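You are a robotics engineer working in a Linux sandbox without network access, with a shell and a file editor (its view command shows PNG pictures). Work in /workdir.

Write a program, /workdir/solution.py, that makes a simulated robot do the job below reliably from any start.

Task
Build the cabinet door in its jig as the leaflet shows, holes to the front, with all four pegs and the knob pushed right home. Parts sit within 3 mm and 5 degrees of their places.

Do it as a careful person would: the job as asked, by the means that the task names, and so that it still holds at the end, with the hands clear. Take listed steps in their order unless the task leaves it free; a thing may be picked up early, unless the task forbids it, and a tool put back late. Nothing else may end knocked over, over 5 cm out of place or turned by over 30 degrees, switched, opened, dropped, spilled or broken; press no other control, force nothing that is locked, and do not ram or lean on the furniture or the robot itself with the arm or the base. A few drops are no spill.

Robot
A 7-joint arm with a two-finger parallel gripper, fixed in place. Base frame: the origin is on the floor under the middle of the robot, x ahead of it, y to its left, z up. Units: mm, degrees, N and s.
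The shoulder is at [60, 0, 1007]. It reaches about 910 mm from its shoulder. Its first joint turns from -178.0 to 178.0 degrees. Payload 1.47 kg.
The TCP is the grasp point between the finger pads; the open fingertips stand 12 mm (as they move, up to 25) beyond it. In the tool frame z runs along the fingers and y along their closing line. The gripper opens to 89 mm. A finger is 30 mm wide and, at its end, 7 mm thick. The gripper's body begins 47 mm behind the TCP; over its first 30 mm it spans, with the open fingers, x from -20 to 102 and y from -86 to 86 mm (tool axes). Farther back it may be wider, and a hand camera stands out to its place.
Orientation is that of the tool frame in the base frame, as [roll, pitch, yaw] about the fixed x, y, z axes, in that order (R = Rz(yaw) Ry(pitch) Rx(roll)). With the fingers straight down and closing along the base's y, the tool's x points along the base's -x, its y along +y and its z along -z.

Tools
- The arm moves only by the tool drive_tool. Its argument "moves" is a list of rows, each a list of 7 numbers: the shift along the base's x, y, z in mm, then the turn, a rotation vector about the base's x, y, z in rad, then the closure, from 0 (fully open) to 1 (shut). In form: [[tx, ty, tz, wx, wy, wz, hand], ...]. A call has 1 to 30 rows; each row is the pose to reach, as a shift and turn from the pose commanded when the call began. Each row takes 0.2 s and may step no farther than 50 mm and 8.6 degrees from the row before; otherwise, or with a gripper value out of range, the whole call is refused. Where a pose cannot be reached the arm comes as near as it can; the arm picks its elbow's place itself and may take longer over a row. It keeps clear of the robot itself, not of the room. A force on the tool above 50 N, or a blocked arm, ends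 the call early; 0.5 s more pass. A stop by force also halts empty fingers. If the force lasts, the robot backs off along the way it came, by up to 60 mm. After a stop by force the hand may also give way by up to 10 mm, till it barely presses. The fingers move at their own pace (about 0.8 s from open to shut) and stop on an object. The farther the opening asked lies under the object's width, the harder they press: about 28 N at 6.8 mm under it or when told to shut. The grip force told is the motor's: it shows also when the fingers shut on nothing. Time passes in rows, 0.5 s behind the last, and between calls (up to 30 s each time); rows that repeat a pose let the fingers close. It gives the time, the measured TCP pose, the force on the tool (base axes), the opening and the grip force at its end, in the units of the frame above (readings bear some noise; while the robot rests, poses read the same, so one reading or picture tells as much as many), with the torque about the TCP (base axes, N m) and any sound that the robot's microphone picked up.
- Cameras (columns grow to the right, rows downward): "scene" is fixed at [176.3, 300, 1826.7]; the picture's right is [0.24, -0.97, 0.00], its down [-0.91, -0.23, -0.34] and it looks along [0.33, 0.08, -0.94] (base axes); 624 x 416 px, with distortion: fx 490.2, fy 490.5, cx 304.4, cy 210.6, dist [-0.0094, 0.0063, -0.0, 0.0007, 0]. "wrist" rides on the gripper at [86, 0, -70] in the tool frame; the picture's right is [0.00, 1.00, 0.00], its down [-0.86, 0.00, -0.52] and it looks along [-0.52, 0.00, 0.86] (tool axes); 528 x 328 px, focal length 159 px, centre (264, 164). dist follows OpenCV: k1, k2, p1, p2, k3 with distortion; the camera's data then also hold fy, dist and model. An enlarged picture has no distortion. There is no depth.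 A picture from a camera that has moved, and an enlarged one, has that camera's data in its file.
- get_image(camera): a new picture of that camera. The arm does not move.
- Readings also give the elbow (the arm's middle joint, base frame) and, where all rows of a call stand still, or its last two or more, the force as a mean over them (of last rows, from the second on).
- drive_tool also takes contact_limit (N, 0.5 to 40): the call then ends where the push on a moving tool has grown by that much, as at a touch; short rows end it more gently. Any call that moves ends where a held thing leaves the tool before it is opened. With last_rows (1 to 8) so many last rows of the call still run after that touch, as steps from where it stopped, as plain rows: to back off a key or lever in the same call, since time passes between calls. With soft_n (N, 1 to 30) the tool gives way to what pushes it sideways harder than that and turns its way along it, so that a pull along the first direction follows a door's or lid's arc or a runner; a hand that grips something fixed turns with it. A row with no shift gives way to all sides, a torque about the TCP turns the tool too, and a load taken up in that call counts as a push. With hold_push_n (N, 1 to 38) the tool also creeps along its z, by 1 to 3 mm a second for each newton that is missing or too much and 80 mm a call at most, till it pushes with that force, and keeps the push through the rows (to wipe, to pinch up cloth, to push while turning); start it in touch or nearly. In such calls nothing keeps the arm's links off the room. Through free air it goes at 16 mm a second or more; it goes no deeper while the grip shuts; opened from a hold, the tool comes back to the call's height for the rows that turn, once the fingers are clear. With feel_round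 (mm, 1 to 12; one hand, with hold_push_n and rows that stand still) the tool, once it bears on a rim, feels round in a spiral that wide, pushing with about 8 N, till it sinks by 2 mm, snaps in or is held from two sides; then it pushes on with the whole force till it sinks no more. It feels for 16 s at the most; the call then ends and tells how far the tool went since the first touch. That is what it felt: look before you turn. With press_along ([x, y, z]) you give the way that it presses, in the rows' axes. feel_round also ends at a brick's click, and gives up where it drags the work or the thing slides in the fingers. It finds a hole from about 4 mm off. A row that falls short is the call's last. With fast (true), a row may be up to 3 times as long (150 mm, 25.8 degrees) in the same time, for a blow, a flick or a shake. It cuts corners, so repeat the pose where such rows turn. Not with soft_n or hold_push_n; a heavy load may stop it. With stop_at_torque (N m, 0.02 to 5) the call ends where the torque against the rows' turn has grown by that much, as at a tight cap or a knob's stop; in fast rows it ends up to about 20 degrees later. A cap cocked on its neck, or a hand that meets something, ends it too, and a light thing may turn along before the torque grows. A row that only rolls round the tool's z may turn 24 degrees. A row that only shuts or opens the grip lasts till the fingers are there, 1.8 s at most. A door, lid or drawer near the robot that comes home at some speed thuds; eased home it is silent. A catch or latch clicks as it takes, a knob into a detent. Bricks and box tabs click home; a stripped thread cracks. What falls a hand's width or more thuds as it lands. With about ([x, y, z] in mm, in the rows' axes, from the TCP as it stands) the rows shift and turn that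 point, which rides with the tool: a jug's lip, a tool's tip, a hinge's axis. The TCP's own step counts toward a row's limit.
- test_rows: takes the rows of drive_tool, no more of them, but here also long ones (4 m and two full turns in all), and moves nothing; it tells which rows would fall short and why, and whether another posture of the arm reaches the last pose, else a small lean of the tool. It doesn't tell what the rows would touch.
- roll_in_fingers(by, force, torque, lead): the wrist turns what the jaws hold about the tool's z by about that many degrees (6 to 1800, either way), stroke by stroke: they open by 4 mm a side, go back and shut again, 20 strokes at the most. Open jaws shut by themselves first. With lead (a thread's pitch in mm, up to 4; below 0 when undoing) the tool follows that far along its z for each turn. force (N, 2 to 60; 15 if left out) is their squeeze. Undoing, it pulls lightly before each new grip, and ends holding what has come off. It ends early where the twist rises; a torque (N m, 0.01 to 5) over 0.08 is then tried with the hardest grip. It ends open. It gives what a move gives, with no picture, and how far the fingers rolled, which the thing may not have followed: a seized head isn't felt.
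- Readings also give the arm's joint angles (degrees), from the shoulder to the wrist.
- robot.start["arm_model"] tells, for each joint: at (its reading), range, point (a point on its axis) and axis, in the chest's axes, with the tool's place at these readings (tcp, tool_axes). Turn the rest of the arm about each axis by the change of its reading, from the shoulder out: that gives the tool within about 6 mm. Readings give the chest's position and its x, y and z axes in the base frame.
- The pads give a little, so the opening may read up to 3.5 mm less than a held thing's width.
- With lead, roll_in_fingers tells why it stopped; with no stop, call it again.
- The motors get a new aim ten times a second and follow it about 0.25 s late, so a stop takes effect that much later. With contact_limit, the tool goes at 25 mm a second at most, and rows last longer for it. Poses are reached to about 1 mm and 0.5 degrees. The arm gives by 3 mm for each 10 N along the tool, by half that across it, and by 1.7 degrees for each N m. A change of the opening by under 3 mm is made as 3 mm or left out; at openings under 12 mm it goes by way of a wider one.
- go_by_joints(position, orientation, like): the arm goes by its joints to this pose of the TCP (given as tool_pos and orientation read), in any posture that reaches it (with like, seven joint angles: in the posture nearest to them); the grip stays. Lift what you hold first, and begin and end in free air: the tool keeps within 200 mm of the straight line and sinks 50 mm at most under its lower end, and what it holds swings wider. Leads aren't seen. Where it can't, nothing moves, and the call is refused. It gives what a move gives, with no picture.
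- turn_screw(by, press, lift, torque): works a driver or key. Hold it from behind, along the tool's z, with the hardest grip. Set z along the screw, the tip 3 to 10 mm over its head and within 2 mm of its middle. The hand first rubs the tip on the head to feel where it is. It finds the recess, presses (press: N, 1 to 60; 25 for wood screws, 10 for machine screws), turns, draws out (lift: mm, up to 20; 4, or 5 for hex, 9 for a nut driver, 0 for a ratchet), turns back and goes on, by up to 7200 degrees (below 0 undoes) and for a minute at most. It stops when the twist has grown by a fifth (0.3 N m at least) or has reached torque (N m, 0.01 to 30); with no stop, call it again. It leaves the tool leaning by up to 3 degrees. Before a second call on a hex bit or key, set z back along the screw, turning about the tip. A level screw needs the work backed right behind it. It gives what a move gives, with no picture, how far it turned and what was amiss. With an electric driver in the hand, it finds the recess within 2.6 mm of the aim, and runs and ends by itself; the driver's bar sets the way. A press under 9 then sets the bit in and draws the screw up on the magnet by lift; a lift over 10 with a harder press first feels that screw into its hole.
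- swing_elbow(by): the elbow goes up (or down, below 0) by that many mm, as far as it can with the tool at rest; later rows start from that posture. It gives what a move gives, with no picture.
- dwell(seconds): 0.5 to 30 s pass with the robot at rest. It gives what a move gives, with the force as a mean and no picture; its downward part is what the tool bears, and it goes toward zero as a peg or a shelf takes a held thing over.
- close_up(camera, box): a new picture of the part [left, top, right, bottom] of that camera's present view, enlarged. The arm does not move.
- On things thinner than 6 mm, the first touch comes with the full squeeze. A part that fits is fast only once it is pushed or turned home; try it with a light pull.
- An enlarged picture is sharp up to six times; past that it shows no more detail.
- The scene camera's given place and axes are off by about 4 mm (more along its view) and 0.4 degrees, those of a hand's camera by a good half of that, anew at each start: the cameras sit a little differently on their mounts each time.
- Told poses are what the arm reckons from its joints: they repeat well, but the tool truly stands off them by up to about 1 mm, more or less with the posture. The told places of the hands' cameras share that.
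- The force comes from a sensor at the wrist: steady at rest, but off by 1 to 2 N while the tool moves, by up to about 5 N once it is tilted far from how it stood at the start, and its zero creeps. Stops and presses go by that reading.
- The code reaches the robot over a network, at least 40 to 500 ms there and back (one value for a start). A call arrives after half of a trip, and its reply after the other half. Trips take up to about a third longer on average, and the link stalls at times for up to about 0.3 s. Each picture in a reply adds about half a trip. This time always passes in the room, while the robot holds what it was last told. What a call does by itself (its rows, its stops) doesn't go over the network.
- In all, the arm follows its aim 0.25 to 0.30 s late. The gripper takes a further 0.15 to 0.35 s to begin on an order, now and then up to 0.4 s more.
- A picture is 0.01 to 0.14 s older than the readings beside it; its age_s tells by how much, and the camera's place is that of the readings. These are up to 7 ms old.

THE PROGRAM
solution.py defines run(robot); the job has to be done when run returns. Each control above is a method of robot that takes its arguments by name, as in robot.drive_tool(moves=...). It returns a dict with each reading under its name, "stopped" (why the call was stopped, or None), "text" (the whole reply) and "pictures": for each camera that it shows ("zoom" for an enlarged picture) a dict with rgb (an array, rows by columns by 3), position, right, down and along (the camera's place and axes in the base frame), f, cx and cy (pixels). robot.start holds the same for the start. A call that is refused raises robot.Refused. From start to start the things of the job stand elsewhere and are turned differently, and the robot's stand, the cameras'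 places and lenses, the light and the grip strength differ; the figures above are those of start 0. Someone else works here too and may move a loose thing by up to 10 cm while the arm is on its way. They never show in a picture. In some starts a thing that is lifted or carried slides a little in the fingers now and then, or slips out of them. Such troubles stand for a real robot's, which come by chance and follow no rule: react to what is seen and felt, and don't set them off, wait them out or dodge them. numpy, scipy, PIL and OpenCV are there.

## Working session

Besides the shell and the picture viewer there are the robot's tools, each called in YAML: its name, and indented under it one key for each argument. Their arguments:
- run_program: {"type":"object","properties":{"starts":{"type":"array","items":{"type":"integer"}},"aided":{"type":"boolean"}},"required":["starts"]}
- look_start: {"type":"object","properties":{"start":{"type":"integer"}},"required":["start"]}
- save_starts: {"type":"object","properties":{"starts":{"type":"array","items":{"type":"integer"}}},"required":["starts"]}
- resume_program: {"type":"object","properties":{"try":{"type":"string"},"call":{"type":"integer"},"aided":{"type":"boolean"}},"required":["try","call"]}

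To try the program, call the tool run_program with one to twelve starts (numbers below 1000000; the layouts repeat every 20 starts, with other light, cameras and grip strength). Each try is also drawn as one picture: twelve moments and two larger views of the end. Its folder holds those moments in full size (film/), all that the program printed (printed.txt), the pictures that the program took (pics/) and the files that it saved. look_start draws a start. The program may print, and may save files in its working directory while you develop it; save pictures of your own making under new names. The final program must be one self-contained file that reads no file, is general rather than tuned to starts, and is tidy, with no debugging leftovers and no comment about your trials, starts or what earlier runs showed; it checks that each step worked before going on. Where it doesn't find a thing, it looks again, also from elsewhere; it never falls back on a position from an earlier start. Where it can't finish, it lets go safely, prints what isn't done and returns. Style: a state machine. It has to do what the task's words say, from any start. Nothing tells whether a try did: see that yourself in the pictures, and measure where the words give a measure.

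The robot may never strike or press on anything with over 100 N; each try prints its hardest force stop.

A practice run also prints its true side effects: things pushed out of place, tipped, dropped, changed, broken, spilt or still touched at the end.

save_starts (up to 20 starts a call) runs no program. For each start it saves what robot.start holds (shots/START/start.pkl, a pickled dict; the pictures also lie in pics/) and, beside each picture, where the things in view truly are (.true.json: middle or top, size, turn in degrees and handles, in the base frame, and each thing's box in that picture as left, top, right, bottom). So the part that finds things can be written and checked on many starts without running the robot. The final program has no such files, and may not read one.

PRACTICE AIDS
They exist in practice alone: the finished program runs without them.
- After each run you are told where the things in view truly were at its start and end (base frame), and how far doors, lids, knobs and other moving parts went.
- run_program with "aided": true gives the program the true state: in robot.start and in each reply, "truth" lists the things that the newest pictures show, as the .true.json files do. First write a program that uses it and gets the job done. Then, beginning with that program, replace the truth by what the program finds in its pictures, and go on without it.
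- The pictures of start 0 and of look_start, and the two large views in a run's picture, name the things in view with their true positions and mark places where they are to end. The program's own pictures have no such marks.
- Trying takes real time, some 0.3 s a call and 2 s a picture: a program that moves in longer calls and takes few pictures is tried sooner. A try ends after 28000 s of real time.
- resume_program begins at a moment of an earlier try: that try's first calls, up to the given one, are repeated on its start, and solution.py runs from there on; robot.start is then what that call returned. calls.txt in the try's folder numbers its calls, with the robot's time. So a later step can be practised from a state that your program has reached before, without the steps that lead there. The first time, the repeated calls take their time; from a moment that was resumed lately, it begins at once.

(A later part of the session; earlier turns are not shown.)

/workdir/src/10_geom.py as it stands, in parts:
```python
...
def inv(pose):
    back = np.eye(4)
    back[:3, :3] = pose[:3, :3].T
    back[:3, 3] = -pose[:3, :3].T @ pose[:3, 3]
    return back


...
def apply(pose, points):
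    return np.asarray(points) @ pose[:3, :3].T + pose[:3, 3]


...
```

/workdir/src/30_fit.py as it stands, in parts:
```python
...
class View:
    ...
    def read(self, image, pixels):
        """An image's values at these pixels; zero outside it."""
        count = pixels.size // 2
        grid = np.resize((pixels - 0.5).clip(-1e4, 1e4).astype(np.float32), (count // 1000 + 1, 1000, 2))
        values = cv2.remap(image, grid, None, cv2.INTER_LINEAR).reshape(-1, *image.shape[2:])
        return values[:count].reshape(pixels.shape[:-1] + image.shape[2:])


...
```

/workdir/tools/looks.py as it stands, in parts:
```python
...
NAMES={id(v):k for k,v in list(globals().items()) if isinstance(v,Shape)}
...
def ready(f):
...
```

```bash
cd /workdir && cat src/70_build.py dev/trace.py dev/fault.py mk.sh
```

```text
# ---------------------------------------------------------------------------
# The job, as a state machine: each state returns the next one
# ---------------------------------------------------------------------------

class Builder:
    ROUNDS = 10     # how often one step may be taken up anew

    def __init__(self, robot):
        self.arm = Arm(robot)
        self.eyes = Eyes(robot, self.arm)
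        self.steps = leaflet()
        self.bench = self.step = self.planner = self.plan = None
        self.rounds = 0

    def run(self):
        state = self.find_jig
        while state:
            try:
                state = state()
            except Trouble as trouble:
                print(f'{state.__name__}: {trouble}')
                self.rounds += 1
                state = self.recover if self.rounds < self.ROUNDS else self.give_up

    def go(self, pose):
        self.arm.travel(pose, self.bench.obstacles(but=self.arm.held))

    def stand_at(self, station):
        """Go to a pose on the jig, or as near to it as the arm reaches with ease."""
        pose = self.bench.jig.pose @ station
        for _ in range(12):
            if any(strain < 45 for strain, _ in self.arm.kinematics.postures(pose)):
                break
            pose = shift(*(25 * np.sign(450 - np.linalg.norm(pose[:2, 3])) * unit(pose[:2, 3]))) @ pose
        self.go(pose)

    # -- Finding things --

    def find_jig(self):
        arm, eyes = self.arm, self.eyes
        scene = eyes.whole['scene'].pose
        bearing = heading(scene[:3, 3] + scene[:3, 2] * (BENCH_TOP - scene[2, 3]) / scene[2, 2])
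        for aside in (0, -40, 40, -80, 80):
            area = patch(turn(Z, bearing + aside - 90) @ shift(0, 560, BENCH_TOP), span(1100), span(700))
            unknown = Thing(Shape([box(span(1100), span(700), [0, 270])]), area.pose)
            arm.travel(area.pose @ shift(0, -20, 330) @ downward(180, -20), [unknown])
            view = eyes.look('wrist', area.corners)
            view.mount.grey = np.array([np.percentile(view.tints[..., 0], 30), np.median(view.tints[..., 1])])
            for jig in search([view], JIG, [UPRIGHT], area, []):
                self.bench = Bench(jig, self.steps)
                return self.calibrate
        raise Trouble('the jig was not found')

    def calibrate(self):
        """Measure the jig, and with it how the wrist camera sits."""
        jig, views = self.bench.jig, []
        jig.pose = shift(*jig.place[:2], BENCH_TOP) @ turn(Z, heading(jig.pose[:3, 0]))
        for station in (shift(0, -50, 170) @ downward(180, -25), shift(0, -20, 150) @ downward(180),
                        shift(-20, 0, 170) @ downward(-90)):
            self.stand_at(station)
            views += [self.eyes.look('wrist', apply(jig.pose, box_corners(span(170, x), [-40, 45], [0, 80])))
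                      for x in (-85, 85)]
        self.arm.drive(shift(z=100) @ self.arm.aim)
        doubts = {jig: doubt([3, 3, 0.7], [0, 0, 0.6]), views[0].mount: doubt([2, 2, 3], 0.3)}
        if measure(views, [jig], [], doubts, 10).support < SEEN:
            raise Trouble('the jig could not be measured')
        self.bench = Bench(jig, self.steps)
        return self.survey

    def survey(self):
        bench = self.bench
        self.stand_at(shift(40, -120, 300) @ downward(180, -25))
        views = [self.eyes.look('wrist', apply(bench.jig.pose, box_corners(span(460, x), [-230, 70], [0])))
                 for x in (-230, 60, 350)]
        if not bench.find_fixtures(views):
            raise Trouble('the racks were not found')
        bench.take_stock(views)
        self.stand_at(shift(330, -140, 300) @ downward(-90))
        view = self.eyes.look('scene', apply(bench.jig.pose, box_corners([-280, 170], [-100, 45], [0, 100])))
        measure([view], bench.things(), bench.things(), {view.mount: doubt([3, 3, 6], 0.35)}, 22)
        return self.choose

    def look_around(self):
        bench, kind = self.bench, self.step.kind
        for station in (shift(0, -120, 310) @ downward(180, -25), shift(-200, -130, 280) @ downward(-75),
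                        shift(0, -170, 250) @ downward(0, 0), shift(300, -130, 280) @ downward(75)):
            self.stand_at(station)
            views = [self.eyes.look('wrist', apply(bench.jig.pose, box_corners(span(360, x), [-230, 100], [0])))
                     for x in (-230, 30, 290)]
            self.eyes.look('scene', apply(bench.jig.pose, box_corners([-300, 400], [-200, 100], [0])))
            bench.take_stock(views)
            if bench.missing(kind):
                bench.add(kind, search(views, kind.shape, kind.rests, bench.top, bench.things()), views)
        if bench.stock(kind):
            return self.choose
        return self.give_up

    # -- One step of the leaflet --

    def choose(self):
        step = next((step for step in self.steps if not step.part), None)
        self.rounds = self.rounds + 1 if step is self.step else 0
        self.step = step
        if not step:
            return self.inspect
        if self.rounds >= self.ROUNDS:
            return self.give_up
        self.planner = Planner(self.arm, self.bench, step)
        return self.approach if self.bench.stock(step.kind) else self.look_around

    def approach(self):
        """Hover before the part and make sure of where it lies."""
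        self.plan = self.planner.plan()
        for _ in range(4):
            self.go(self.plan.hover)
            view = self.eyes.look('wrist', self.plan.part.corners, 12)
            if not self.bench.confirm([view], self.step.kind, self.plan.part):
                return self.look_around
            self.plan = self.planner.plan()
            distance, angle = apart(self.arm.aim, self.plan.hover)
            if distance < 25 and angle < 16:
                return self.grasp
        raise Trouble(f'the {self.step.name} could not be measured')

    def grasp(self):
        arm, plan = self.arm, self.plan
        arm.set_gap(plan.gap)
        arm.drive(plan.hover)
        if not arm.drive(plan.pick, limit=8):
            if apart(arm.aim, plan.pick)[0] > 4:
                raise Trouble('the fingers met something')
            arm.drive(shift(z=1) @ arm.aim)
        arm.set_gap(0)
        if abs(arm.gap - plan.grip.width) > 2.5:
            raise Trouble(f'the fingers did not close on the {self.step.name} as they should')
        arm.held, arm.in_hand = plan.part, inv(arm.aim) @ plan.start
        arm.drive(shift(z=35) @ arm.aim, 10)
        return self.carry

    def carry(self):
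        """Bring the part before its berth, and see how it has kept its place in the fingers."""
        self.go(self.plan.berth.porch @ inv(self.arm.in_hand))
        self.sight_held()
        return self.fit

    def fit(self):
        arm, berth = self.arm, self.plan.berth
        across = np.cross(berth.way, X)
        for attempt, offset in enumerate([0 * X, 1.5 * across, -1.5 * across, 1.5 * X, -1.5 * X]):
            self.align()
            offset = shift(*(berth.host.pose[:3, :3] @ offset))
            before = offset @ berth.pose(berth.mouth + STAND_OFF) @ inv(arm.in_hand)
            arm.drive(before, limit=6)
            if self.push(lambda out: offset @ berth.pose(out) @ inv(arm.in_hand), 15 + 2 * attempt, attempt > 1):
                return self.release
            way = berth.host.pose[:3, :3] @ berth.way
            arm.drive(shift(*(way * ((before - arm.aim)[:3, 3] @ way - 10))) @ arm.aim, limit=25)
            arm.rest()
            self.sight_held()
        raise Trouble(f'the {self.step.name} does not go in')

    def release(self):
        arm, part, berth = self.arm, self.plan.part, self.plan.berth
        gap = self.planner.opening(part, berth.pose(3), Grip(inv(arm.in_hand), arm.gap))
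        arm.held = None
        arm.set_gap(gap or arm.gap + 8)
        part.pose = berth.pose()
        arm.drive(arm.aim @ shift(z=-HOVER), 15)
        if berth.final:
            return self.check
        if berth.host.shape is JIG:
            part.pose = self.bench.settled(self.step.kind, part.pose)
        return self.choose

    def check(self):
        """See that the part is right home, and press it if it is not."""
        part, berth = self.plan.part, self.plan.berth
        for force, tolerance in ((22, 0.7), (32, 1.3), (None, 2.5)):
            if self.sight(part, doubt(0.4 + 3 * np.abs(berth.way), 0.3), 12, [part.pose, berth.pose(10)]) < (0.5 if self.step.kind.plug else 0.3):
                self.bench.loose.remove(part)
                raise Trouble(f'the {self.step.name} is not in its place')
            silent = part.shape is KNOB and force and not self.arm.snapped
            if berth.proud(part) < (tolerance if part.shape is PEG else 2.2) and not silent:
                self.bench.loose.remove(part)
                self.step.part, part.pose = part, self.bench.jig.pose @ self.step.seat
                return self.choose
            if force:
                self.press(force)
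        if self.step.kind.plug:
            return self.give_up
        raise Trouble(f'the {self.step.name} does not go right home')

    # -- The ends --

    def inspect(self):
        self.stand_at(shift(0, -140, 200) @ downward(0, 25))
        self.eyes.look('wrist', np.vstack([part.corners for part in self.bench.door]), 15)
        return None

    def recover(self):
        """Get clear after a trouble, and go on from what is known."""
        arm, bench = self.arm, self.bench
        if not self.step:
            return self.find_jig
        if arm.held and arm.gap < 2.5:
            bench.loose.remove(arm.held)
            arm.held = None
        elif self.plan:
            self.plan.grip.cost += 5
        self.back_off()
        if arm.held and self.plan.berth.final and (plan := self.planner.plan_set_down()):
            self.plan, arm.in_hand = plan, inv(plan.grip.pose)
            return self.carry
        if arm.held:
            self.let_go()
        return self.look_around if bench.missing(self.step.kind) else self.choose

    def give_up(self):
        print('Not done:', ', '.join(step.name for step in self.steps if not step.part))
        if self.step:
            with contextlib.suppress(Trouble):
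                self.back_off()
                if self.arm.held:
                    self.let_go()

    # -- Means --

    def back_off(self):
        """Draw the hand back from what it touches, with what it holds."""
        arm = self.arm
        if not arm.held and arm.closure == 1:
            arm.set_gap(arm.gap + 13)
        if arm.clearance(arm.aim, self.bench.obstacles(but=arm.held), arm.ROOM) < arm.ROOM:
            way = arm.aim[:3, 2]
            if arm.held:
                berth = self.plan.berth
                entered = apart(arm.held.pose, berth.pose())[0] < berth.mouth + 2 * STAND_OFF
                way = berth.host.pose[:3, :3] @ berth.way if entered else -Z
            arm.drive(shift(*(-50 * way)) @ arm.aim, limit=25)

    def let_go(self):
        """Lower the part in the hand onto a free place of the bench, however it sits in the fingers."""
        arm, bench, part = self.arm, self.bench, self.arm.held
        attitude = inv(bench.jig.pose) @ part.pose
        berth = self.planner.spare_places(part, shift(*-attitude[:3, 3]) @ attitude)[0][1]
        self.go(berth.pose(50) @ inv(arm.in_hand))
        arm.drive(berth.pose(-20) @ inv(arm.in_hand), limit=5)
        arm.held = None
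        part.pose = bench.settled(self.step.kind, part.pose)
        self.back_off()

    def sight(self, part, unsure, reach, guesses):
        """Measure a part together with the host of its berth; return the share of its edges that was found."""
        bench, berth = self.bench, self.plan.berth
        depths = apply(inv(berth.host.pose), part.corners) @ berth.way
        views = [self.eyes.look('scene', part.corners, 35), self.eyes.look('wrist', part.corners, 20)]
        if np.ptp(depths) > 100:
            views.append(self.eyes.look('wrist', part.corners[depths > depths.max() - 10], 30))
        others = [thing for thing in bench.things() if thing not in bench.door and thing.shape is not berth.host.shape]
        scene, results = views[0], []
        for guess in guesses:
            part.pose, berth.host.pose, scene.mount = guess, berth.nominal, copy.copy(self.eyes.mounts['scene'])
            doubts = {part: unsure, berth.host: doubt([0.9, 0.5, 0.6], [0.6, 0.05, 0.1], shift(z=60)),
                      scene.mount: doubt(1.2, 0.1, inv(scene.pose) @ part.pose)}
            share = measure(views, [part, berth.host], others + [berth.host], doubts, reach).share
            results.append((share + 0.1 * (not results), share, part.pose, berth.host.pose))
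            if share > 0.62:
                break
        _, share, part.pose, berth.host.pose = max(results, key=lambda result: result[0])
        return share

    def sight_held(self):
        """Measure the part in the hand, which may have slid down or swung in the fingers; tell how far it did."""
        arm, part = self.arm, self.arm.held
        expected, pads = part.pose, inv(arm.in_hand) @ shift(z=15)
        down = -unit(Z - arm.pose[2, 1] * arm.pose[:3, 1])
        guesses = [shift(*(slid * down)) @ expected @ pads @ turn(Y, swung) @ inv(pads)
                   for swung in (0, 14, -14) for slid in (0, 10, 20, 30)]
        guesses, swing = (guesses[:1], 1.5) if self.step.kind.plug else (guesses, 4)
        if self.sight(part, doubt([4, 0.5, 4], [0.3, swing, 0.3], pads), 10 + part.shape.radius / 15, guesses) < 0.36:
            part.pose = expected
            raise Trouble(f'the {self.step.name} is not seen in the fingers')
        arm.in_hand = inv(arm.pose) @ part.pose
        return np.abs(part.corners - apply(expected, part.shape.corners)).max()

    def align(self):
        arm, berth = self.arm, self.plan.berth
        for _ in range(3):
            grip, left = Grip(inv(arm.in_hand), arm.gap), arm.aim
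            if berth.final and self.planner.placing_cost(arm.held, grip, berth, short=5) == np.inf:
                raise Trouble(f'the {self.step.name} has slid too far in the fingers')
            arrived = arm.drive(berth.pose(berth.mouth + STAND_OFF) @ inv(arm.in_hand), limit=6)
            if not arrived:
                arm.drive(left, limit=15)
            arm.rest()
            if self.sight_held() < 1.2 and arrived:
                break

    def push(self, tool_at, force, insist):
        """Push the part in the hand into its berth; tell whether it went in."""
        arm, part, berth = self.arm, self.plan.part, self.plan.berth
        arm.drive(tool_at(-3 if berth.mouth else -0.5), limit=6)
        if berth.final and self.step.kind.plug:
            give = DOOR_GIVE * (berth.seat[2, 3] - 70)
            if berth.proud(part) + 0.3 * give > berth.mouth - 3 and not insist:
                return False
            arm.drive(tool_at(-give - force), pace=2, limit=force)
            return berth.proud(part) + give < berth.mouth - 4.5
        if berth.proud(part) > 2 and berth.mouth:
            arm.drive(tool_at(-10), pace=2, limit=force)
        if berth.proud(part) > 2.5:
            self.sight_held()
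        return berth.proud(part) < (2.5 if berth.mouth else 5)

    def press(self, force):
        """Press a part home with the shut fingers."""
        arm, berth, head = self.arm, self.plan.berth, self.step.kind.head.pose
        before = berth.pose(berth.proud(self.plan.part) + 8) @ head
        arm.set_gap(0)
        self.go(before @ shift(z=-HOVER))
        arm.drive(before, limit=6)
        arm.drive(berth.pose(-force - 10) @ head, pace=2, limit=force)
        arm.drive(before, 5)
        arm.drive(before @ shift(z=-HOVER), 15)
        arm.set_gap(30)


def run(robot):
    Builder(robot).run()
# ======================= dev tracing (not part of the program) =======================
import pickle, time, traceback, sys, re
np.set_printoptions(precision=2, suppress=True, linewidth=200)
_REC = open('rec.pkl', 'wb'); _LOG = open('log.txt', 'w'); _B = [None]; _N = [0]; _CALLS = [0]; _TRUTH = [None]; _NOW = []; _VIEWS = []
NAMES = {id(v): k for k, v in list(globals().items()) if isinstance(v, Shape)}
TRUE_NAMES = {'HINGE_STILE': 'hinge stile', 'KNOB_STILE': 'knob stile', 'END_RAIL': 'end rail', 'MIDDLE_RAIL': 'middle rail', 'PANEL': 'door panel', 'PEG': 'square peg', 'KNOB': 'wooden knob'}
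def log(*a):
    print(*a, file=_LOG); _LOG.flush()
def _J():
    b = _B[0]
    return b.bench.jig.pose if b and b.bench else np.eye(4)
def _name(t):
    return NAMES.get(id(getattr(t, 'shape', None)), 'door')
def _truth(r):
    if r.get('truth'):
        J = _J(); old = _TRUTH[0] or set()
        now = {'%s %s y%.0f t%.0f' % (t['name'], apply(inv(J), t['centre']).round(1), (t['yaw'] - heading(J[:3, 0]) + 180) % 360 - 180, t.get('tilt', -1)) for t in r['truth'] if 'centre' in t}
        for s in sorted(now - old): log('      TRUE', s)
        _TRUTH[0] = old | now
        _NOW.extend(t for t in r['truth'] if 'centre' in t)
def _err(part):
    c = [(part.place - t['centre']) @ _J()[:3, :3] for t in _NOW if t['name'] == TRUE_NAMES.get(_name(part))]
    if not c: return 'err ?'
    e = min(c, key=np.linalg.norm)
    return ('ERR %s' if np.linalg.norm(e) > 2.5 else 'err %s') % e.round(1)
_call = Arm.call
def call(self, control, **a):
    _CALLS[0] += 1
    r = _call(self, control, **a)
    J = _J()
    pickle.dump((control, a, r if control == 'close_up' else {k: v for k, v in r.items() if k != 'pictures'}), _REC); _REC.flush()
    if 'tool_pos' in r and control not in ('close_up', 'get_image'):
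        extra = ''; del _NOW[:]; del _VIEWS[:]
        if control == 'drive_tool':
            m = np.array(a['moves'][-1]); extra = 'n%d %s r%.0f %s' % (len(a['moves']), (m[:3] @ J[:3, :3]).round(1), np.degrees(np.linalg.norm(m[3:6])), {k: v for k, v in a.items() if k != 'moves'} or '')
        known = ('time', 'tool_pos', 'orientation', 'ft_force', 'moment', 'finger_gap', 'gripper_force', 'joint angles', 'elbow', 'chest', 'mean', 'joints allow')
        text = ' / '.join(l for l in r['text'].splitlines() if not l.startswith(known))
        text = re.sub('the force on the tool changed by as much as was asked[^/]*', 'touch ', text)
        log('   #%d t%.0f' % (_CALLS[0], r['time']), control[:5], extra, '->', apply(inv(J), r['tool_pos']).round(1), 'F', (np.array(r['ft_force']) @ J[:3, :3]).round().astype(int), 'gap', r['finger_gap'], text[:260], np.round(r['joint angles']).astype(int) if control != 'drive_tool' or 'reach' in text else '')
    _truth(r)
    return r
Arm.call = call
_look = Eyes.look
def look(self, *a, **k):
    _VIEWS.append(_look(self, *a, **k)); return _VIEWS[-1]
Eyes.look = look
def _draw(views, traced, things):
    _N[0] += 1
    ims = [overlay(v, traced, things) for v in views[:4]]
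    h = max(i.shape[0] for i in ims)
    cv2.imwrite('m%03d.jpg' % _N[0], np.hstack([np.pad(i, ((0, h - i.shape[0]), (0, 0), (0, 0))) for i in ims]), [1, 92])
def _moved(u, p):
    J = _J()
    return '%s at %s d %s %s' % (_name(u), apply(inv(J), u.place).round(1), ((u.place - p[:3, 3]) @ J[:3, :3]).round(1), (six_of(u.pose @ inv(p))[3:] @ J[:3, :3]).round(1))
_sight = Builder.sight
def sight(self, part, *a, **k):
    p = part.pose; del _VIEWS[:]
    s = _sight(self, part, *a, **k); host = self.plan.berth.host
    _draw(_VIEWS, [part, host], [host] + [t for t in self.bench.things() if t not in self.bench.door and t.shape is not host.shape])
    log('  M%03d sight %.2f' % (_N[0], s), _moved(part, p), _err(part), 'host', six_of(inv(self.plan.berth.nominal) @ host.pose).round(1), 'proud %.1f' % self.plan.berth.proud(part))
    return s
Builder.sight = sight
_confirm = Bench.confirm
def confirm(self, views, kind, part):
    p = part.pose
    s = _confirm(self, views, kind, part)
    _draw(views, [part], self.things())
    log('  M%03d confirm' % _N[0], s, _moved(part, p), _err(part))
    return s
Bench.confirm = confirm
_add = Bench.add
def add(self, kind, parts, views):
    r = _add(self, kind, parts, views)
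    for part in r: log('  found', _name(part), six_of(inv(_J()) @ part.pose).round(), _err(part))
    return r
Bench.add = add
_init = Builder.__init__
def init(self, robot):
    _init(self, robot); _B[0] = self; pickle.dump(robot.start, _REC)
Builder.__init__ = init
def _wrap(name):
    f = getattr(Builder, name)
    @functools.wraps(f)
    def g(self, *a, **k):
        log('==', name, self.step.name if self.step else '', 'cpu %.0f' % time.process_time(),
            'grip w%d c%.0f gap %d %s %s' % (self.plan.grip.width, self.plan.grip.cost, self.plan.gap, (inv(_J()) @ self.plan.pick)[:3, 2].round(2), 'HOME' if self.plan.berth.final else 'perch') if name == 'grasp' else '')
        try: return f(self, *a, **k)
        except Trouble as t:
            log('!! TROUBLE', t); raise
        except Exception:
            log('!! CRASH', traceback.format_exc()); raise
    setattr(Builder, name, g)
for _n in 'find_jig calibrate survey approach grasp fit press check inspect recover finish give_up look_around carry release drag let_go'.split():
    if hasattr(Builder, _n): _wrap(_n)
# ======================= dev: own releases on the way, to test the recovery =======================
_F = {'rng': None, 'rows': None, 'todo': None}
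def _frng(arm):
    if _F['rng'] is None:
        _F['rng'] = np.random.default_rng(int(np.asarray(arm.robot.start['pictures']['scene']['rgb']).sum()) % 100000 + FAULT_SEED)
    return _F['rng']
FAULT_SEED = 0
def FAULT_STEPS(rng):
    return {int(rng.choice([0, 6])), int(rng.choice([1, 2, 3])), int(rng.choice([4, 5])), int(rng.choice([7, 8, 9, 10, 11, 11]))}
_carry = Builder.carry
@functools.wraps(_carry)
def carry(self):
    arm = self.arm; rng = _frng(arm)
    if _F['todo'] is None: _F['todo'] = FAULT_STEPS(rng)
    k = self.steps.index(self.step)
    if k in _F['todo']:
        _F['todo'].remove(k)
        rows = []
        real = (arm.aim, arm.joints, arm.pose)
        def follow(poses, limit=None):
            rows.extend(poses); arm.aim = poses[-1]; return True
        def nocall(*a, **k): raise StopIteration
        arm.follow, arm.call = follow, nocall
        try: self.go(self.plan.berth.porch @ inv(arm.in_hand))
        except StopIteration: pass
        finally: del arm.follow, arm.call
        arm.aim = real[0]
        n = int(rng.integers(1, len(rows) + 1))
        arm.follow(rows[:n])
        log('** own release of', self.step.name, 'at', apply(inv(_J()), arm.held.place).round(), n, len(rows))
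        part, arm.held = arm.held, None
        arm.set_gap(arm.gap + 8); arm.set_gap(0); arm.held = part
        raise Trouble('the held thing left the tool')
    return _carry(self)
Builder.carry = carry
#!/bin/sh
# ./mk.sh dev [extra files] -> traced build; ./mk.sh -> final build
cd /workdir
if [ "$1" = dev ]; then shift; cat src/*.py dev/draw.py dev/trace.py "$@" > solution.py; else cat src/*.py > solution.py; fi
python3 -m py_compile solution.py && rm -rf __pycache__
```

```bash
cd /workdir && cat dev/e6.py tools/looks.py tools/test_find.py tools/data.py tools/fake.py tools/fakeall.sh tools/lg.sh tools/ed.py
```

```text
# data collection: fallen parts seen from the look-around stations
_E = {'n': 0}
def FAULT_STEPS(rng):
    return set(_E['drop'])
def choose(self):
    if 'drop' not in _E:
        rng = _frng(self.arm)
        k = int(rng.choice([0, 0, 1, 2, 3, 4, 5, 6, 6]))
        more = [int(rng.choice([j for j in range(1, 7) if j > k]))] if k < 6 else []
        _E['order'] = list(range(k)) + [7, 11, 9, k] + more
        _E['drop'] = [7, 11, 9, k] + more
        _E['last'] = None; _E['tries'] = 0
    while _E['order'] and (self.steps[_E['order'][0]].part or (_F['todo'] is not None and _E['order'][0] in _E['drop'] and _E['order'][0] not in _F['todo']) or _E['tries'] > 2):
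        _E['order'].pop(0); _E['tries'] = 0
    if not _E['order']: return None
    _E['tries'] += 1; self.rounds = 0
    self.step = self.steps[_E['order'][0]]
    self.planner = Planner(self.arm, self.bench, self.step)
    return self.approach if self.bench.stock(self.step.kind) else self.choose
Builder.choose = choose
def look_around(self):
    bench = self.bench; out = []; truth = {}
    log('== look_around')
    self.arm.set_gap(FULL_GAP)
    def shot(cam, x, w):
        v = self.eyes.look(cam, apply(bench.jig.pose, box_corners(span(w, x), [-215, 100], [0])))
        out.append(dict(cam=cam, rgb=v.rgb, told=v.told, focal=v.focal, centre=v.centre, mount=v.mount.pose, grey=v.mount.grey, tool=self.arm.pose, gap=self.arm.gap, joints=self.arm.joints))
        for t in _NOW: truth[(t['name'], tuple(t['centre']))] = t
    for station, xs in ((shift(-160, -190, 260) @ downward(-50), (-230, 60)), (shift(0, 20, 320) @ downward(180), (-150, 150)), (shift(40, -120, 310) @ downward(180, -25), (-230, 60, 350)), (shift(260, -190, 260) @ downward(50), (0, 320))):
        try: self.stand_at(station)
        except Trouble as t: log('!! station', t); continue
        for x in xs: shot('wrist', x, 360)
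    for x in (-170, 150): shot('scene', x, 360)
    _E['n'] += 1
    pickle.dump(dict(views=out, truth=list(truth.values()), jig=bench.jig.pose, fixtures=[(_name(t), t.pose) for t in bench.fixtures.values()], door=[(_name(t), t.pose) for t in bench.door], loose=[(_name(t), t.pose) for t in bench.loose], step=self.step.name), open('look%d.pkl' % _E['n'], 'wb'))
    return self.choose
_la = look_around
def look_around(self):
    if self.step.kind.shape is PEG and _F['todo'] and 11 in _F['todo'] or self.step.kind.shape is KNOB and _F['todo'] is not None and 11 not in _F['todo']: return self.choose
    return _la(self)
Builder.look_around = look_around
exec(open('/workdir/tools/data.py').read())
NAMES={id(v):k for k,v in list(globals().items()) if isinstance(v,Shape)}
TRUE_NAMES = {'HINGE_STILE': 'hinge stile', 'KNOB_STILE': 'knob stile', 'END_RAIL': 'end rail', 'MIDDLE_RAIL': 'middle rail', 'PANEL': 'door panel', 'PEG': 'square peg', 'KNOB': 'wooden knob'}
def case(f):
    d=pickle.load(open(f,'rb')); K=Kinematics(pickle.load(open(f.rsplit('/',1)[0]+'/rec.pkl','rb')))
    mounts={}; V=[]
    for e in d['views']:
        m=mounts.setdefault(e['cam'],Mount()); m.pose,m.grey=e['mount'],e['grey']; t=e['told']
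        V.append(View(dict(rgb=e['rgb'],right=t[:3,0],down=t[:3,1],along=t[:3,2],position=t[:3,3],f=e['focal'][0],fy=e['focal'][1],cx=e['centre'][0],cy=e['centre'][1]),m,[hand_at(e['tool'],e['gap'])]+([Limbs(K,e['joints'])] if e['cam']=='scene' else [])))
        V[-1].cam=e['cam']
    steps=leaflet(); b=Bench(Thing(JIG,d['jig']),steps)
    for n,p in d['fixtures'][1:]: b.fixtures[globals()[n]]=Thing(globals()[n],p)
    for s,(n,p) in zip(steps,d['door']): s.part=Thing(globals()[n],p)
    b.loose=[Thing(globals()[n],p) for n,p in d['loose']]
    return b,V,d['truth']
CASES=sorted(glob.glob('/workdir/runs/*/look*.pkl'))
def crops(V,t,things,size=130):
    out=[]
    for v in V:
        p,d=v.project(t.place)
        if not (np.all(p>0) and np.all(p<v.size)): continue
        r=1.3*t.shape.radius*v.focal[0]/d; s=size/(2*r)
        im=cv2.warpAffine(np.ascontiguousarray(v.rgb[...,::-1]),np.array([[s,0,size/2-s*(p[0]-.5)-.5],[0,s,size/2-s*(p[1]-.5)-.5]]),(size,size),flags=cv2.INTER_CUBIC)
        im=np.clip(im*1.4,0,255).astype(np.uint8)
        tr=Trace(v,t,things,1.0)
        if tr.count:
            w=(tr.strengths*np.exp(-0.25*(tr.offsets/tr.blur[:,None])**2)).max(1)
            for q,x in zip(tr.pixels,w): cv2.circle(im,tuple(int(round(c*16)) for c in ((q-p)*s+size/2-.5)),16,(0,255,0) if x>0.3 else (0,0,255),-1,cv2.LINE_AA,4)
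        out.append(im)
    return out
import os
def ready(f):
    b,V,T=case(f); V[-2].learn_grey(); V[5].learn_grey(); st={}
    for v in V: v.mount=st.setdefault(tuple(v.told[:3,3].round(-1)),copy.copy(v.mount))
    c=f.replace('look','reg')
    if not os.path.exists(c):
        b.fixtures={JIG:b.jig}; L,b.loose=b.loose,[]; b.find_fixtures(V); b.loose=L; b.find_fixtures(V)
        pickle.dump(([t.pose for t in b.fixtures.values()],[v.mount.pose for v in V]),open(c,'wb'))
    P,M=pickle.load(open(c,'rb'))
    for t,p in zip(b.fixtures.values(),P): t.pose=p
    for v,m in zip(V,M): v.mount.pose=m
    return b,V,T
def err(t,T): return min([999]+[np.linalg.norm(t.place-x['centre']) for x in T if x['name']==TRUE_NAMES[NAMES[id(t.shape)]]])
_ex=Swarm.examine
def ex(self,pose,level):
    r,t=_ex(self,pose,level); t.r=r; t.level=level; t.c=self.colour(t.pose[None],self.inner)[0,0]; return r,t
Swarm.examine=ex
exec(open('/workdir/tools/looks.py').read())
for f in [c for c in CASES if any(a in c for a in sys.argv[2:])]:
    b,V,T=ready(f); J=b.jig.pose; t1=time.time()
    if sys.argv[1]=='fresh': b.loose=[]
    old=b.loose[:]; b.take_stock(V)
    miss=[x['name'] for x in T if x['name']!='leaflet' and x['centre'][2]>700 and min(np.linalg.norm(t.place-x['centre']) for t in b.things())>5]
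    def hol(t): return str([round(hollowness(V,Thing(t.shape,t.pose@f),b.things(but=t))) for f in HALF_TURNS]).replace(' ','') if t.shape in HOLLOWS else ''
    print(f[23:-4],'%.0fs'%(time.time()-t1),'|'.join('%s %.0f%s c%.0f%s%s'%(NAMES[id(t.shape)][:5],100*t.r,'' if t.level else '/',100*t.c,'' if err(t,T)<4 else ' ERR%.0f'%err(t,T),hol(t)) for t in b.loose if t not in old),'MISSED' if miss else '',*miss,flush=True)
import pickle, glob, sys, time
sys.path.insert(0,'/workdir/tools')
from mont import mont
for f in sorted(glob.glob('/workdir/src/*.py'))+['/workdir/dev/draw.py']:
    exec(compile(open(f).read(),f,'exec'))
np.set_printoptions(precision=2,suppress=True,linewidth=160)
def load(s,run='006'):
    return pickle.load(open(f'/workdir/runs/{run}_start{s}/log.pkl','rb'))
STARTS=[1,6,7,8,10,12,14,17]
import json
def pics(run):
    out=[]
    for f in sorted(glob.glob(f'/workdir/runs/{run}/pics/*_zoom.json')):
        j=json.load(open(f)); j['rgb']=cv2.imread(f[:-4]+'png')[...,::-1]; out.append(j)
    return out
def record(run):
    f=open(f'/workdir/runs/{run}/rec.pkl','rb'); out=[]
    try:
        while True: out.append(pickle.load(f))
    except EOFError: return out
class EndOfRecord(BaseException): pass
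class Replay:
    class Refused(Exception): pass
    def __init__(self,run):
        r=record(run); self.start=r[0]; self.calls=r[1:]; self.k=0
    def __getattr__(self,name):
        def f(**a):
            if self.k>=len(self.calls): raise EndOfRecord()
            c,_,reply=self.calls[self.k]; self.k+=1
            assert c==name,(self.k,c,name)
            return reply
        return f
# kinematic dry run of planner + travel on the 20 layouts (dev only)
exec(open('/workdir/tools/data.py').read())
NAMES={id(v):k for k,v in list(globals().items()) if isinstance(v,Shape)}
def layout(s):
    T=json.load(open(glob.glob(f'/workdir/shots/{s}/pics/*scene*.true.json')[0]))
    T=T if isinstance(T,list) else T.get('things',T)
    m=[t for t in T if t['name']=='middle rail'][0]; R=turn(Z,m['yaw'])
    J=shift(*(np.array(m['centre'])-apply(R,[-245,-60,89])))@R
    S={'hinge stile':HINGE_STILE,'knob stile':KNOB_STILE,'end rail':END_RAIL,'middle rail':MIDDLE_RAIL,'door panel':PANEL,'square peg':PEG,'wooden knob':KNOB}
    parts=[]
    for t in T:
        if t['name'] in S:
            p=shift(*t['centre'])@turn(Z,t['yaw'])
            if t['name']=='square peg' and abs((inv(J)@p)[1,1])<0.7: p=p@turn(Z,90)
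            if t['name']=='wooden knob':
                if s in (6,14,17): p=shift(*t['centre'])@R@turn(Z,{6:108,14:161,17:-13}[s])
                p=p@(turn(X,-90) if t['tilt']==0 else turn(X,90) if t['tilt']==180 else turn(X,-KNOB_LEAN))
                if t['tilt']: p=shift(z=740)@resting(KNOB,p)
            parts.append(Thing(S[t['name']],p))
    return J,parts
class Fake:
    class Refused(Exception): pass
    def __init__(self,s):
        self.start=pickle.load(open(f'/workdir/shots/{s}/start.pkl','rb')); self.k=Kinematics(self.start); self.k.low-=6; self.k.high+=6
        self.j=np.array(self.start['joint angles']); self.p=self.k.forward(self.j)[0]; self.g=88.7; self.b=None; self.n=0
    def reply(self,text=''):
        return {'tool_pos':self.p[:3,3],'orientation':Rotation.from_matrix(self.p[:3,:3]).as_euler('xyz',degrees=True),'joint angles':self.j,'ft_force':[0,0,0],'finger_gap':self.g,'stopped':None,'text':text}
    def drive_tool(self,moves,**k):
        p0=self.p.copy(); self.n+=len(moves); assert len(moves)<=30
        for m in np.array(moves):
            p=p0.copy(); p[:3,3]+=m[:3]; p[:3,:3]=Rotation.from_rotvec(m[3:6]).as_matrix()@p[:3,:3]
            d,a=apart(p,self.p); assert d<49 and a<8.5,(d,a)
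            j=self.k.solve(p,self.j,relax=False)
            if j is None: print('OOR',self.j); return self.reply('out of reach')
            self.p,self.j=p,j
        self.g=max(88.8*(1-m[6]),self.b.plan.grip.width if self.b.plan else 0)
        return self.reply()
    def swing_elbow(self,by):
        j=self.k.solve(self.p,self.j); self.j=self.j if j is None else j; return self.reply()
    def go_by_joints(self,position,orientation,like):
        self.n+=1
        self.p=shift(*position); self.p[:3,:3]=Rotation.from_euler('xyz',orientation,degrees=True).as_matrix(); self.j=np.array(like); return self.reply()
class Dry(Builder):
    def __init__(self,s,steps=None):
        r=Fake(s); r.b=self; self.r=r
        Builder.__init__(self,r); J,parts=layout(s)
        self.bench=b=Bench(Thing(JIG,J),self.steps); b.loose=parts
        b.fixtures.update({RAIL_RACK:Thing(RAIL_RACK,J@shift(-245,-60)),PANEL_RACK:Thing(PANEL_RACK,J@shift(260,-10)),TRAY:Thing(TRAY,J@shift(290,-140))})
        for p in parts:
            if p.shape in (END_RAIL,MIDDLE_RAIL,PANEL): b.racked.setdefault(p.shape,[]).append((b.slots(p.shape)[0],p.pose))
        self.eyes.look=lambda *a:None; b.confirm=lambda *a:True; self.out=[]; b.find_fixtures([])
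    def sight(self,*a): return 1
    def grasp(self):
        p=self.plan; J=self.bench.jig.pose; t=inv(J)@p.pick; e=p.berth.seat@p.grip.pose
        d=lambda t:'%d/%d%s'%(np.degrees(np.arccos(np.clip(-t[2,2],-1,1)))+.5,heading(t[:3,2]) if t[2,2]>-.99 else heading(t[:3,0]),'^' if t[2,0]>.1 else 'v' if t[2,0]<-.1 else '')
        self.out.append('%s c%.0f g%d %s>%s%s s%.0f,%.0f'%(NAMES[id(p.part.shape)][:3],p.grip.cost,p.gap-p.grip.width,d(t),d(e),'' if p.berth.final else ' PERCH',self.planner.strain(p.hover),self.planner.strain(p.berth.porch@p.grip.pose)))
        return Builder.grasp(self)
if __name__=='__main__':
    for s in map(int,sys.argv[1:]):
        t=time.time(); b=Dry(s); b.find_jig=b.choose; b.run()
        print(s,'%.0fs'%(time.time()-t),'swings',b.r.n,' | '.join(b.out))
cd /workdir; (timeout 550 python3 tools/fake.py $1 > /tmp/o1 2>&1 & timeout 550 python3 tools/fake.py $2 > /tmp/o2 2>&1; wait); cat /tmp/o1 /tmp/o2 | uniq | sed -E 's/[A-Z]{3} c0 g16 0\/-?[0-9]+>0\/-?[0-9]+ s[0-5],[0-5] \| //g; s/PEG c[0-9]+ g1[06] 25\/[0-9]+v>25\/90v s[0-9],[0-9] \| //g' | cut -c1-420
#!/bin/sh
# lg.sh run from to : log lines between calls
grep -v TRUE /workdir/runs/$1/log.txt | awk -v a=$2 -v b=$3 '/^   #/{n=substr($1,2)+0} n>=a && n<=b' | sed "s/'contact_limit': /L/; s/ r0.0//; s/drive //; s/  */ /g; s/\[ /[/g; s/ \]/]/g; s/stopped in row/row/" | cut -c1-${4:-200}
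def sub(f,a,b,n=1):
    f='/workdir/'+f
    s=open(f).read(); assert a in s,(f,a); open(f,'w').write(s.replace(a,b) if n==0 else s.replace(a,b,n))
```

```bash
cd /workdir && export OMP_NUM_THREADS=1 && (timeout 570 python3 tools/test_find.py fresh start5/ start7/ start9/ start10/ > /tmp/f1 2>&1 & timeout 570 python3 tools/test_find.py fresh start11/ start13/ start15/ start16/ > /tmp/f2 2>&1; wait); cat /tmp/f1 /tmp/f2
```

```text
10/look1 23s END_R 41 c69[7,0,7,0]|END_R 41 c88[0,-9,0,-9]|MIDDL 49 c77|PANEL 46 c83|PANEL 46 c83|KNOB_ 67 c93[0,-3,-22,-18]|KNOB 47 c93|PEG 53 c90|PEG 52 c88|PEG 52 c88|PEG 43 c92 
10/look2 26s END_R 55 c87[0,-8,0,-8]|MIDDL 49 c76|PANEL 48 c84|PANEL 44 c83|KNOB_ 51 c94[0,-2,-16,-13]|END_R 57/ c93[11,0,11,0]|KNOB 46 c91|PEG 53 c92|PEG 51 c88|PEG 50 c87|PEG 44 c93 
10/look3 30s END_R 40 c88[0,-9,0,-9]|MIDDL 48 c76|PANEL 44 c83|PANEL 44/ c83|KNOB_ 50 c94[0,-2,-13,-10]|END_R 56/ c94[11,0,11,0]|KNOB 47 c93|PEG 52 c90|PEG 51 c88|PEG 41 c72|PEG 34 c84 MISSED door panel
5/look1 25s END_R 57 c88[0,-6,0,-6]|PANEL 51 c83|PANEL 46 c84|KNOB_ 72 c92[0,-3,-18,-15]|KNOB 55 c91|PEG 55 c93|PEG 55 c91|PEG 54 c92|PEG 43 c88 
5/look2 30s PANEL 52 c83|PANEL 46 c81|KNOB_ 70 c91[0,-3,-18,-16]|END_R 61/ c93[6,-5,6,-5]|PEG 60 c92|PEG 58 c91|PEG 51 c92|PEG 45 c88|KNOB 37 c62 
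5/look3 35s PANEL 54 c84|PANEL 55/ c84|KNOB_ 70 c92[0,-3,-17,-15]|END_R 61/ c93[6,-5,6,-5]|PEG 58 c92|PEG 58 c92|PEG 52 c93|KNOB 37 c61|PEG 41 c88 MISSED door panel
7/look1 24s END_R 42 c87[3,-5,3,-5]|END_R 37 c68[4,-3,4,-3]|MIDDL 42 c72|PANEL 47 c85|PANEL 42 c86|KNOB_ 64 c92[0,-3,-24,-22]|PEG 55 c94|PEG 53 c94|PEG 50 c91|PEG 48 c87 
7/look2 30s END_R 42 c87[3,-6,3,-6]|MIDDL 43 c74|PANEL 46 c85|PANEL 43 c86|KNOB_ 60 c92[0,-3,-25,-23]|END_R 54/ c93[18,0,18,0]|PEG 51 c94|PEG 51 c91|PEG 49 c90|PEG 43 c90 
7/look3 38s END_R 42 c87[3,-5,3,-5]|MIDDL 44 c74|PANEL 45 c84|PANEL 43 c86|KNOB_ 62 c85[5,-3,-24,-25]|END_R 55 c93[0,-3,0,-3]|PEG 56 c94|PEG 52 c94|PEG 44 c91 MISSED square peg
9/look1 21s KNOB_ 68 c90[0,-4,-25,-22]|PEG 55 c92|PEG 54 c92|PEG 52 c94|PEG 50 c91|KNOB 40 c91 
9/look2 21s KNOB_ 68 c94[20,0,-4,-24]|PEG 55 c91|PEG 55 c93|PEG 55 c91|PEG 52 c93|KNOB 37 c91 
11/look1 34s END_R 41 c68[4,0,4,0]|END_R 40 c88[0,-6,0,-6]|MIDDL 46 c75|PANEL 51 c87|PANEL 48 c88|KNOB_ 75 c95[0,-3,-25,-21]|HINGE 66 c93[24,20,-2,-2]|PEG 52 c89|PEG 57/ c90|PEG 47 c92|KNOB 42 c87|PEG 52 c94 
11/look2 35s END_R 42 c69[4,0,4,0]|END_R 40 c88[0,-6,0,-6]|MIDDL 46 c75|PANEL 51 c88|PANEL 49 c88|KNOB_ 75 c95[0,-3,-26,-22]|HINGE 66 c93[24,20,-2,-1]|PEG 57 c94|PEG 53/ c87|PEG 43 c83|KNOB 32 c86|PEG 37 c77 
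11/look3 39s END_R 39 c69[4,0,4,0]|END_R 38 c88[0,-6,0,-6]|MIDDL 42 c73|PANEL 51 c86|PANEL 48 c88|KNOB_ 76 c95[0,-3,-24,-21]|HINGE 68 c89[26,21,-1,-2]|PEG 54/ c88|PEG 45 c94|KNOB 33 c88|PEG 55 c93 MISSED square peg
11/look4 36s END_R 39 c88[0,-6,0,-6]|END_R 39 c69[4,0,4,0]|MIDDL 45 c73|PANEL 51 c86|PANEL 48 c88|HINGE 70 c88[26,21,-1,-2]|KNOB_ 65 c92[4,-7,-15,0]|PEG 55 c94|PEG 54/ c88|PEG 44 c93|KNOB 35 c85 MISSED square peg
13/look1 35s END_R 38 c84[0,-5,0,-5]|END_R 33 c58[4,0,4,0]|MIDDL 42 c69|PANEL 46 c84|PANEL 44 c82|KNOB_ 61 c88[0,-3,-16,-13]|HINGE 58 c83[18,15,-2,-3]|PEG 57 c91|PEG 57 c90|PEG 51 c90|PEG 46 c80|KNOB 41/ c88 
13/look2 32s END_R 38 c84[0,-5,0,-5]|END_R 35 c58[4,0,4,0]|MIDDL 42 c67|PANEL 45 c84|PANEL 44 c84|KNOB_ 65 c89[0,-3,-15,-12]|HINGE 59 c82[19,15,-2,-4]|PEG 57 c91|PEG 51 c90|PEG 50 c91|PEG 46 c80|KNOB 40/ c83 
13/look3 32s END_R 38 c84[0,-6,0,-6]|END_R 33 c57[4,0,4,0]|MIDDL 40 c66|PANEL 45 c84|PANEL 44 c85|KNOB_ 60 c87[0,-3,-15,-12]|HINGE 45 c77[-4,-15,-15,-4]|PEG 57 c92|PEG 52 c91|PEG 49 c93|PEG 48 c84|KNOB 44/ c90 
13/look4 47s END_R 51 c85[0,-6,0,-6]|END_R 40 c71[4,0,4,0]|MIDDL 43 c72|PANEL 49 c85|PANEL 50/ c85|HINGE 60 c85 ERR79[0,-2,-13,-11]|PEG 57 c91|PEG 51 c92|PEG 46 c91|KNOB 42/ c87 MISSED hinge stile door panel square peg
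15/look1 41s END_R 57 c88[0,-7,0,-7]|END_R 43 c73[7,0,7,0]|MIDDL 46 c70|PANEL 46 c81|PANEL 41 c81|KNOB_ 69 c93[0,-3,-17,-13]|HINGE 64 c81[25,21,-2,-1]|PEG 51 c92|PEG 49 c89|PEG 48 c92|KNOB 43 c85 
15/look2 38s END_R 55 c86[0,-8,0,-8]|END_R 40 c70[7,0,7,0]|MIDDL 47 c71|PANEL 46 c80|PANEL 41 c81|KNOB_ 68 c90[0,-2,-16,-13]|HINGE 67 c86[25,21,-2,0]|PEG 50 c89|PEG 48 c91|PEG 45 c91|KNOB 39 c90 
15/look3 41s END_R 45 c88[0,-8,0,-8]|END_R 41 c68[7,0,7,0]|PANEL 48 c83|PANEL 42 c82|KNOB_ 71 c93[0,-2,-17,-13]|HINGE 68 c88[24,22,-1,0]|MIDDL 49 c81|PEG 48 c91|PEG 47 c87|PEG 47 c92|KNOB 39 c89 
```

```bash
cd /workdir && cat /tmp/f2 | tail -3 | cut -c1-50; ls runs/*/look*.pkl | wc -l; cat > /tmp/a.py <<'E'
exec(open('/workdir/tools/looks.py').read())
for c in ['10/look3','5/look3','7/look3','11/look3','13/look4']:
    f=f'/workdir/runs/018_start{c}.pkl'
    b,V,T=ready(f); J=b.jig.pose
    print(c,[(t['name'][-5:],apply(inv(J),t['centre']).round().astype(int).tolist(),t.get('tilt')) for t in T if t['name']!='leaflet' and (('panel' in t['name'] and c[:2] in('10','5/','13')) or ('peg' in t['name'] and c[:2] in('7/','11','13')) or ('stile' in t['name'] and c[:2]=='13'))], [NAMES[id(t.shape)] for t in b.door])
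    if c in ('10/look3','5/look3','13/look4'):
        cv2.imwrite('/tmp/%s.png'%c[:2].strip('/'),np.hstack([cv2.resize(V[k].rgb[...,::-1],(528,328)) for k in (1,5,7)]))
cv2.imwrite('/workdir/v/a.png',np.vstack([cv2.imread('/tmp/%s.png'%c) for c in ('10','5','13')]))
E
OMP_NUM_THREADS=1 python3 /tmp/a.py
```

```text
15/look1 41s END_R 57 c88[0,-7,0,-7]|END_R 43 c73[
15/look2 38s END_R 55 c86[0,-8,0,-8]|END_R 40 c70[
15/look3 41s END_R 45 c88[0,-8,0,-8]|END_R 41 c68[
25
10/look3 [('panel', [232, -37, 88], 90), ('panel', [259, 26, 68], 90)] ['HINGE_STILE']
5/look3 [('panel', [443, -103, 4], 180), ('panel', [260, 23, 69], 90)] ['HINGE_STILE', 'END_RAIL', 'MIDDLE_RAIL']
7/look3 [('e peg', [213, -140, 27], 90), ('e peg', [242, -140, 27], 90), ('e peg', [-186, -97, 5], 90), ('e peg', [122, -73, 5], 90)] ['HINGE_STILE']
11/look3 [('e peg', [-116, -67, 4], 90), ('e peg', [237, -137, 26], 90), ('e peg', [-88, -84, 4], 90), ('e peg', [327, -170, 8], 106)] []
13/look4 [('stile', [0, -107, 10], 180), ('stile', [-7, -185, 23], 90), ('panel', [119, -113, 23], 180), ('panel', [260, 24, 69], 90), ('e peg', [121, -160, 5], 90), ('e peg', [-171, -72, 5], 90), ('e peg', [273, -141, 27], 90), ('e peg', [322, -192, 5], 90)] []
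```

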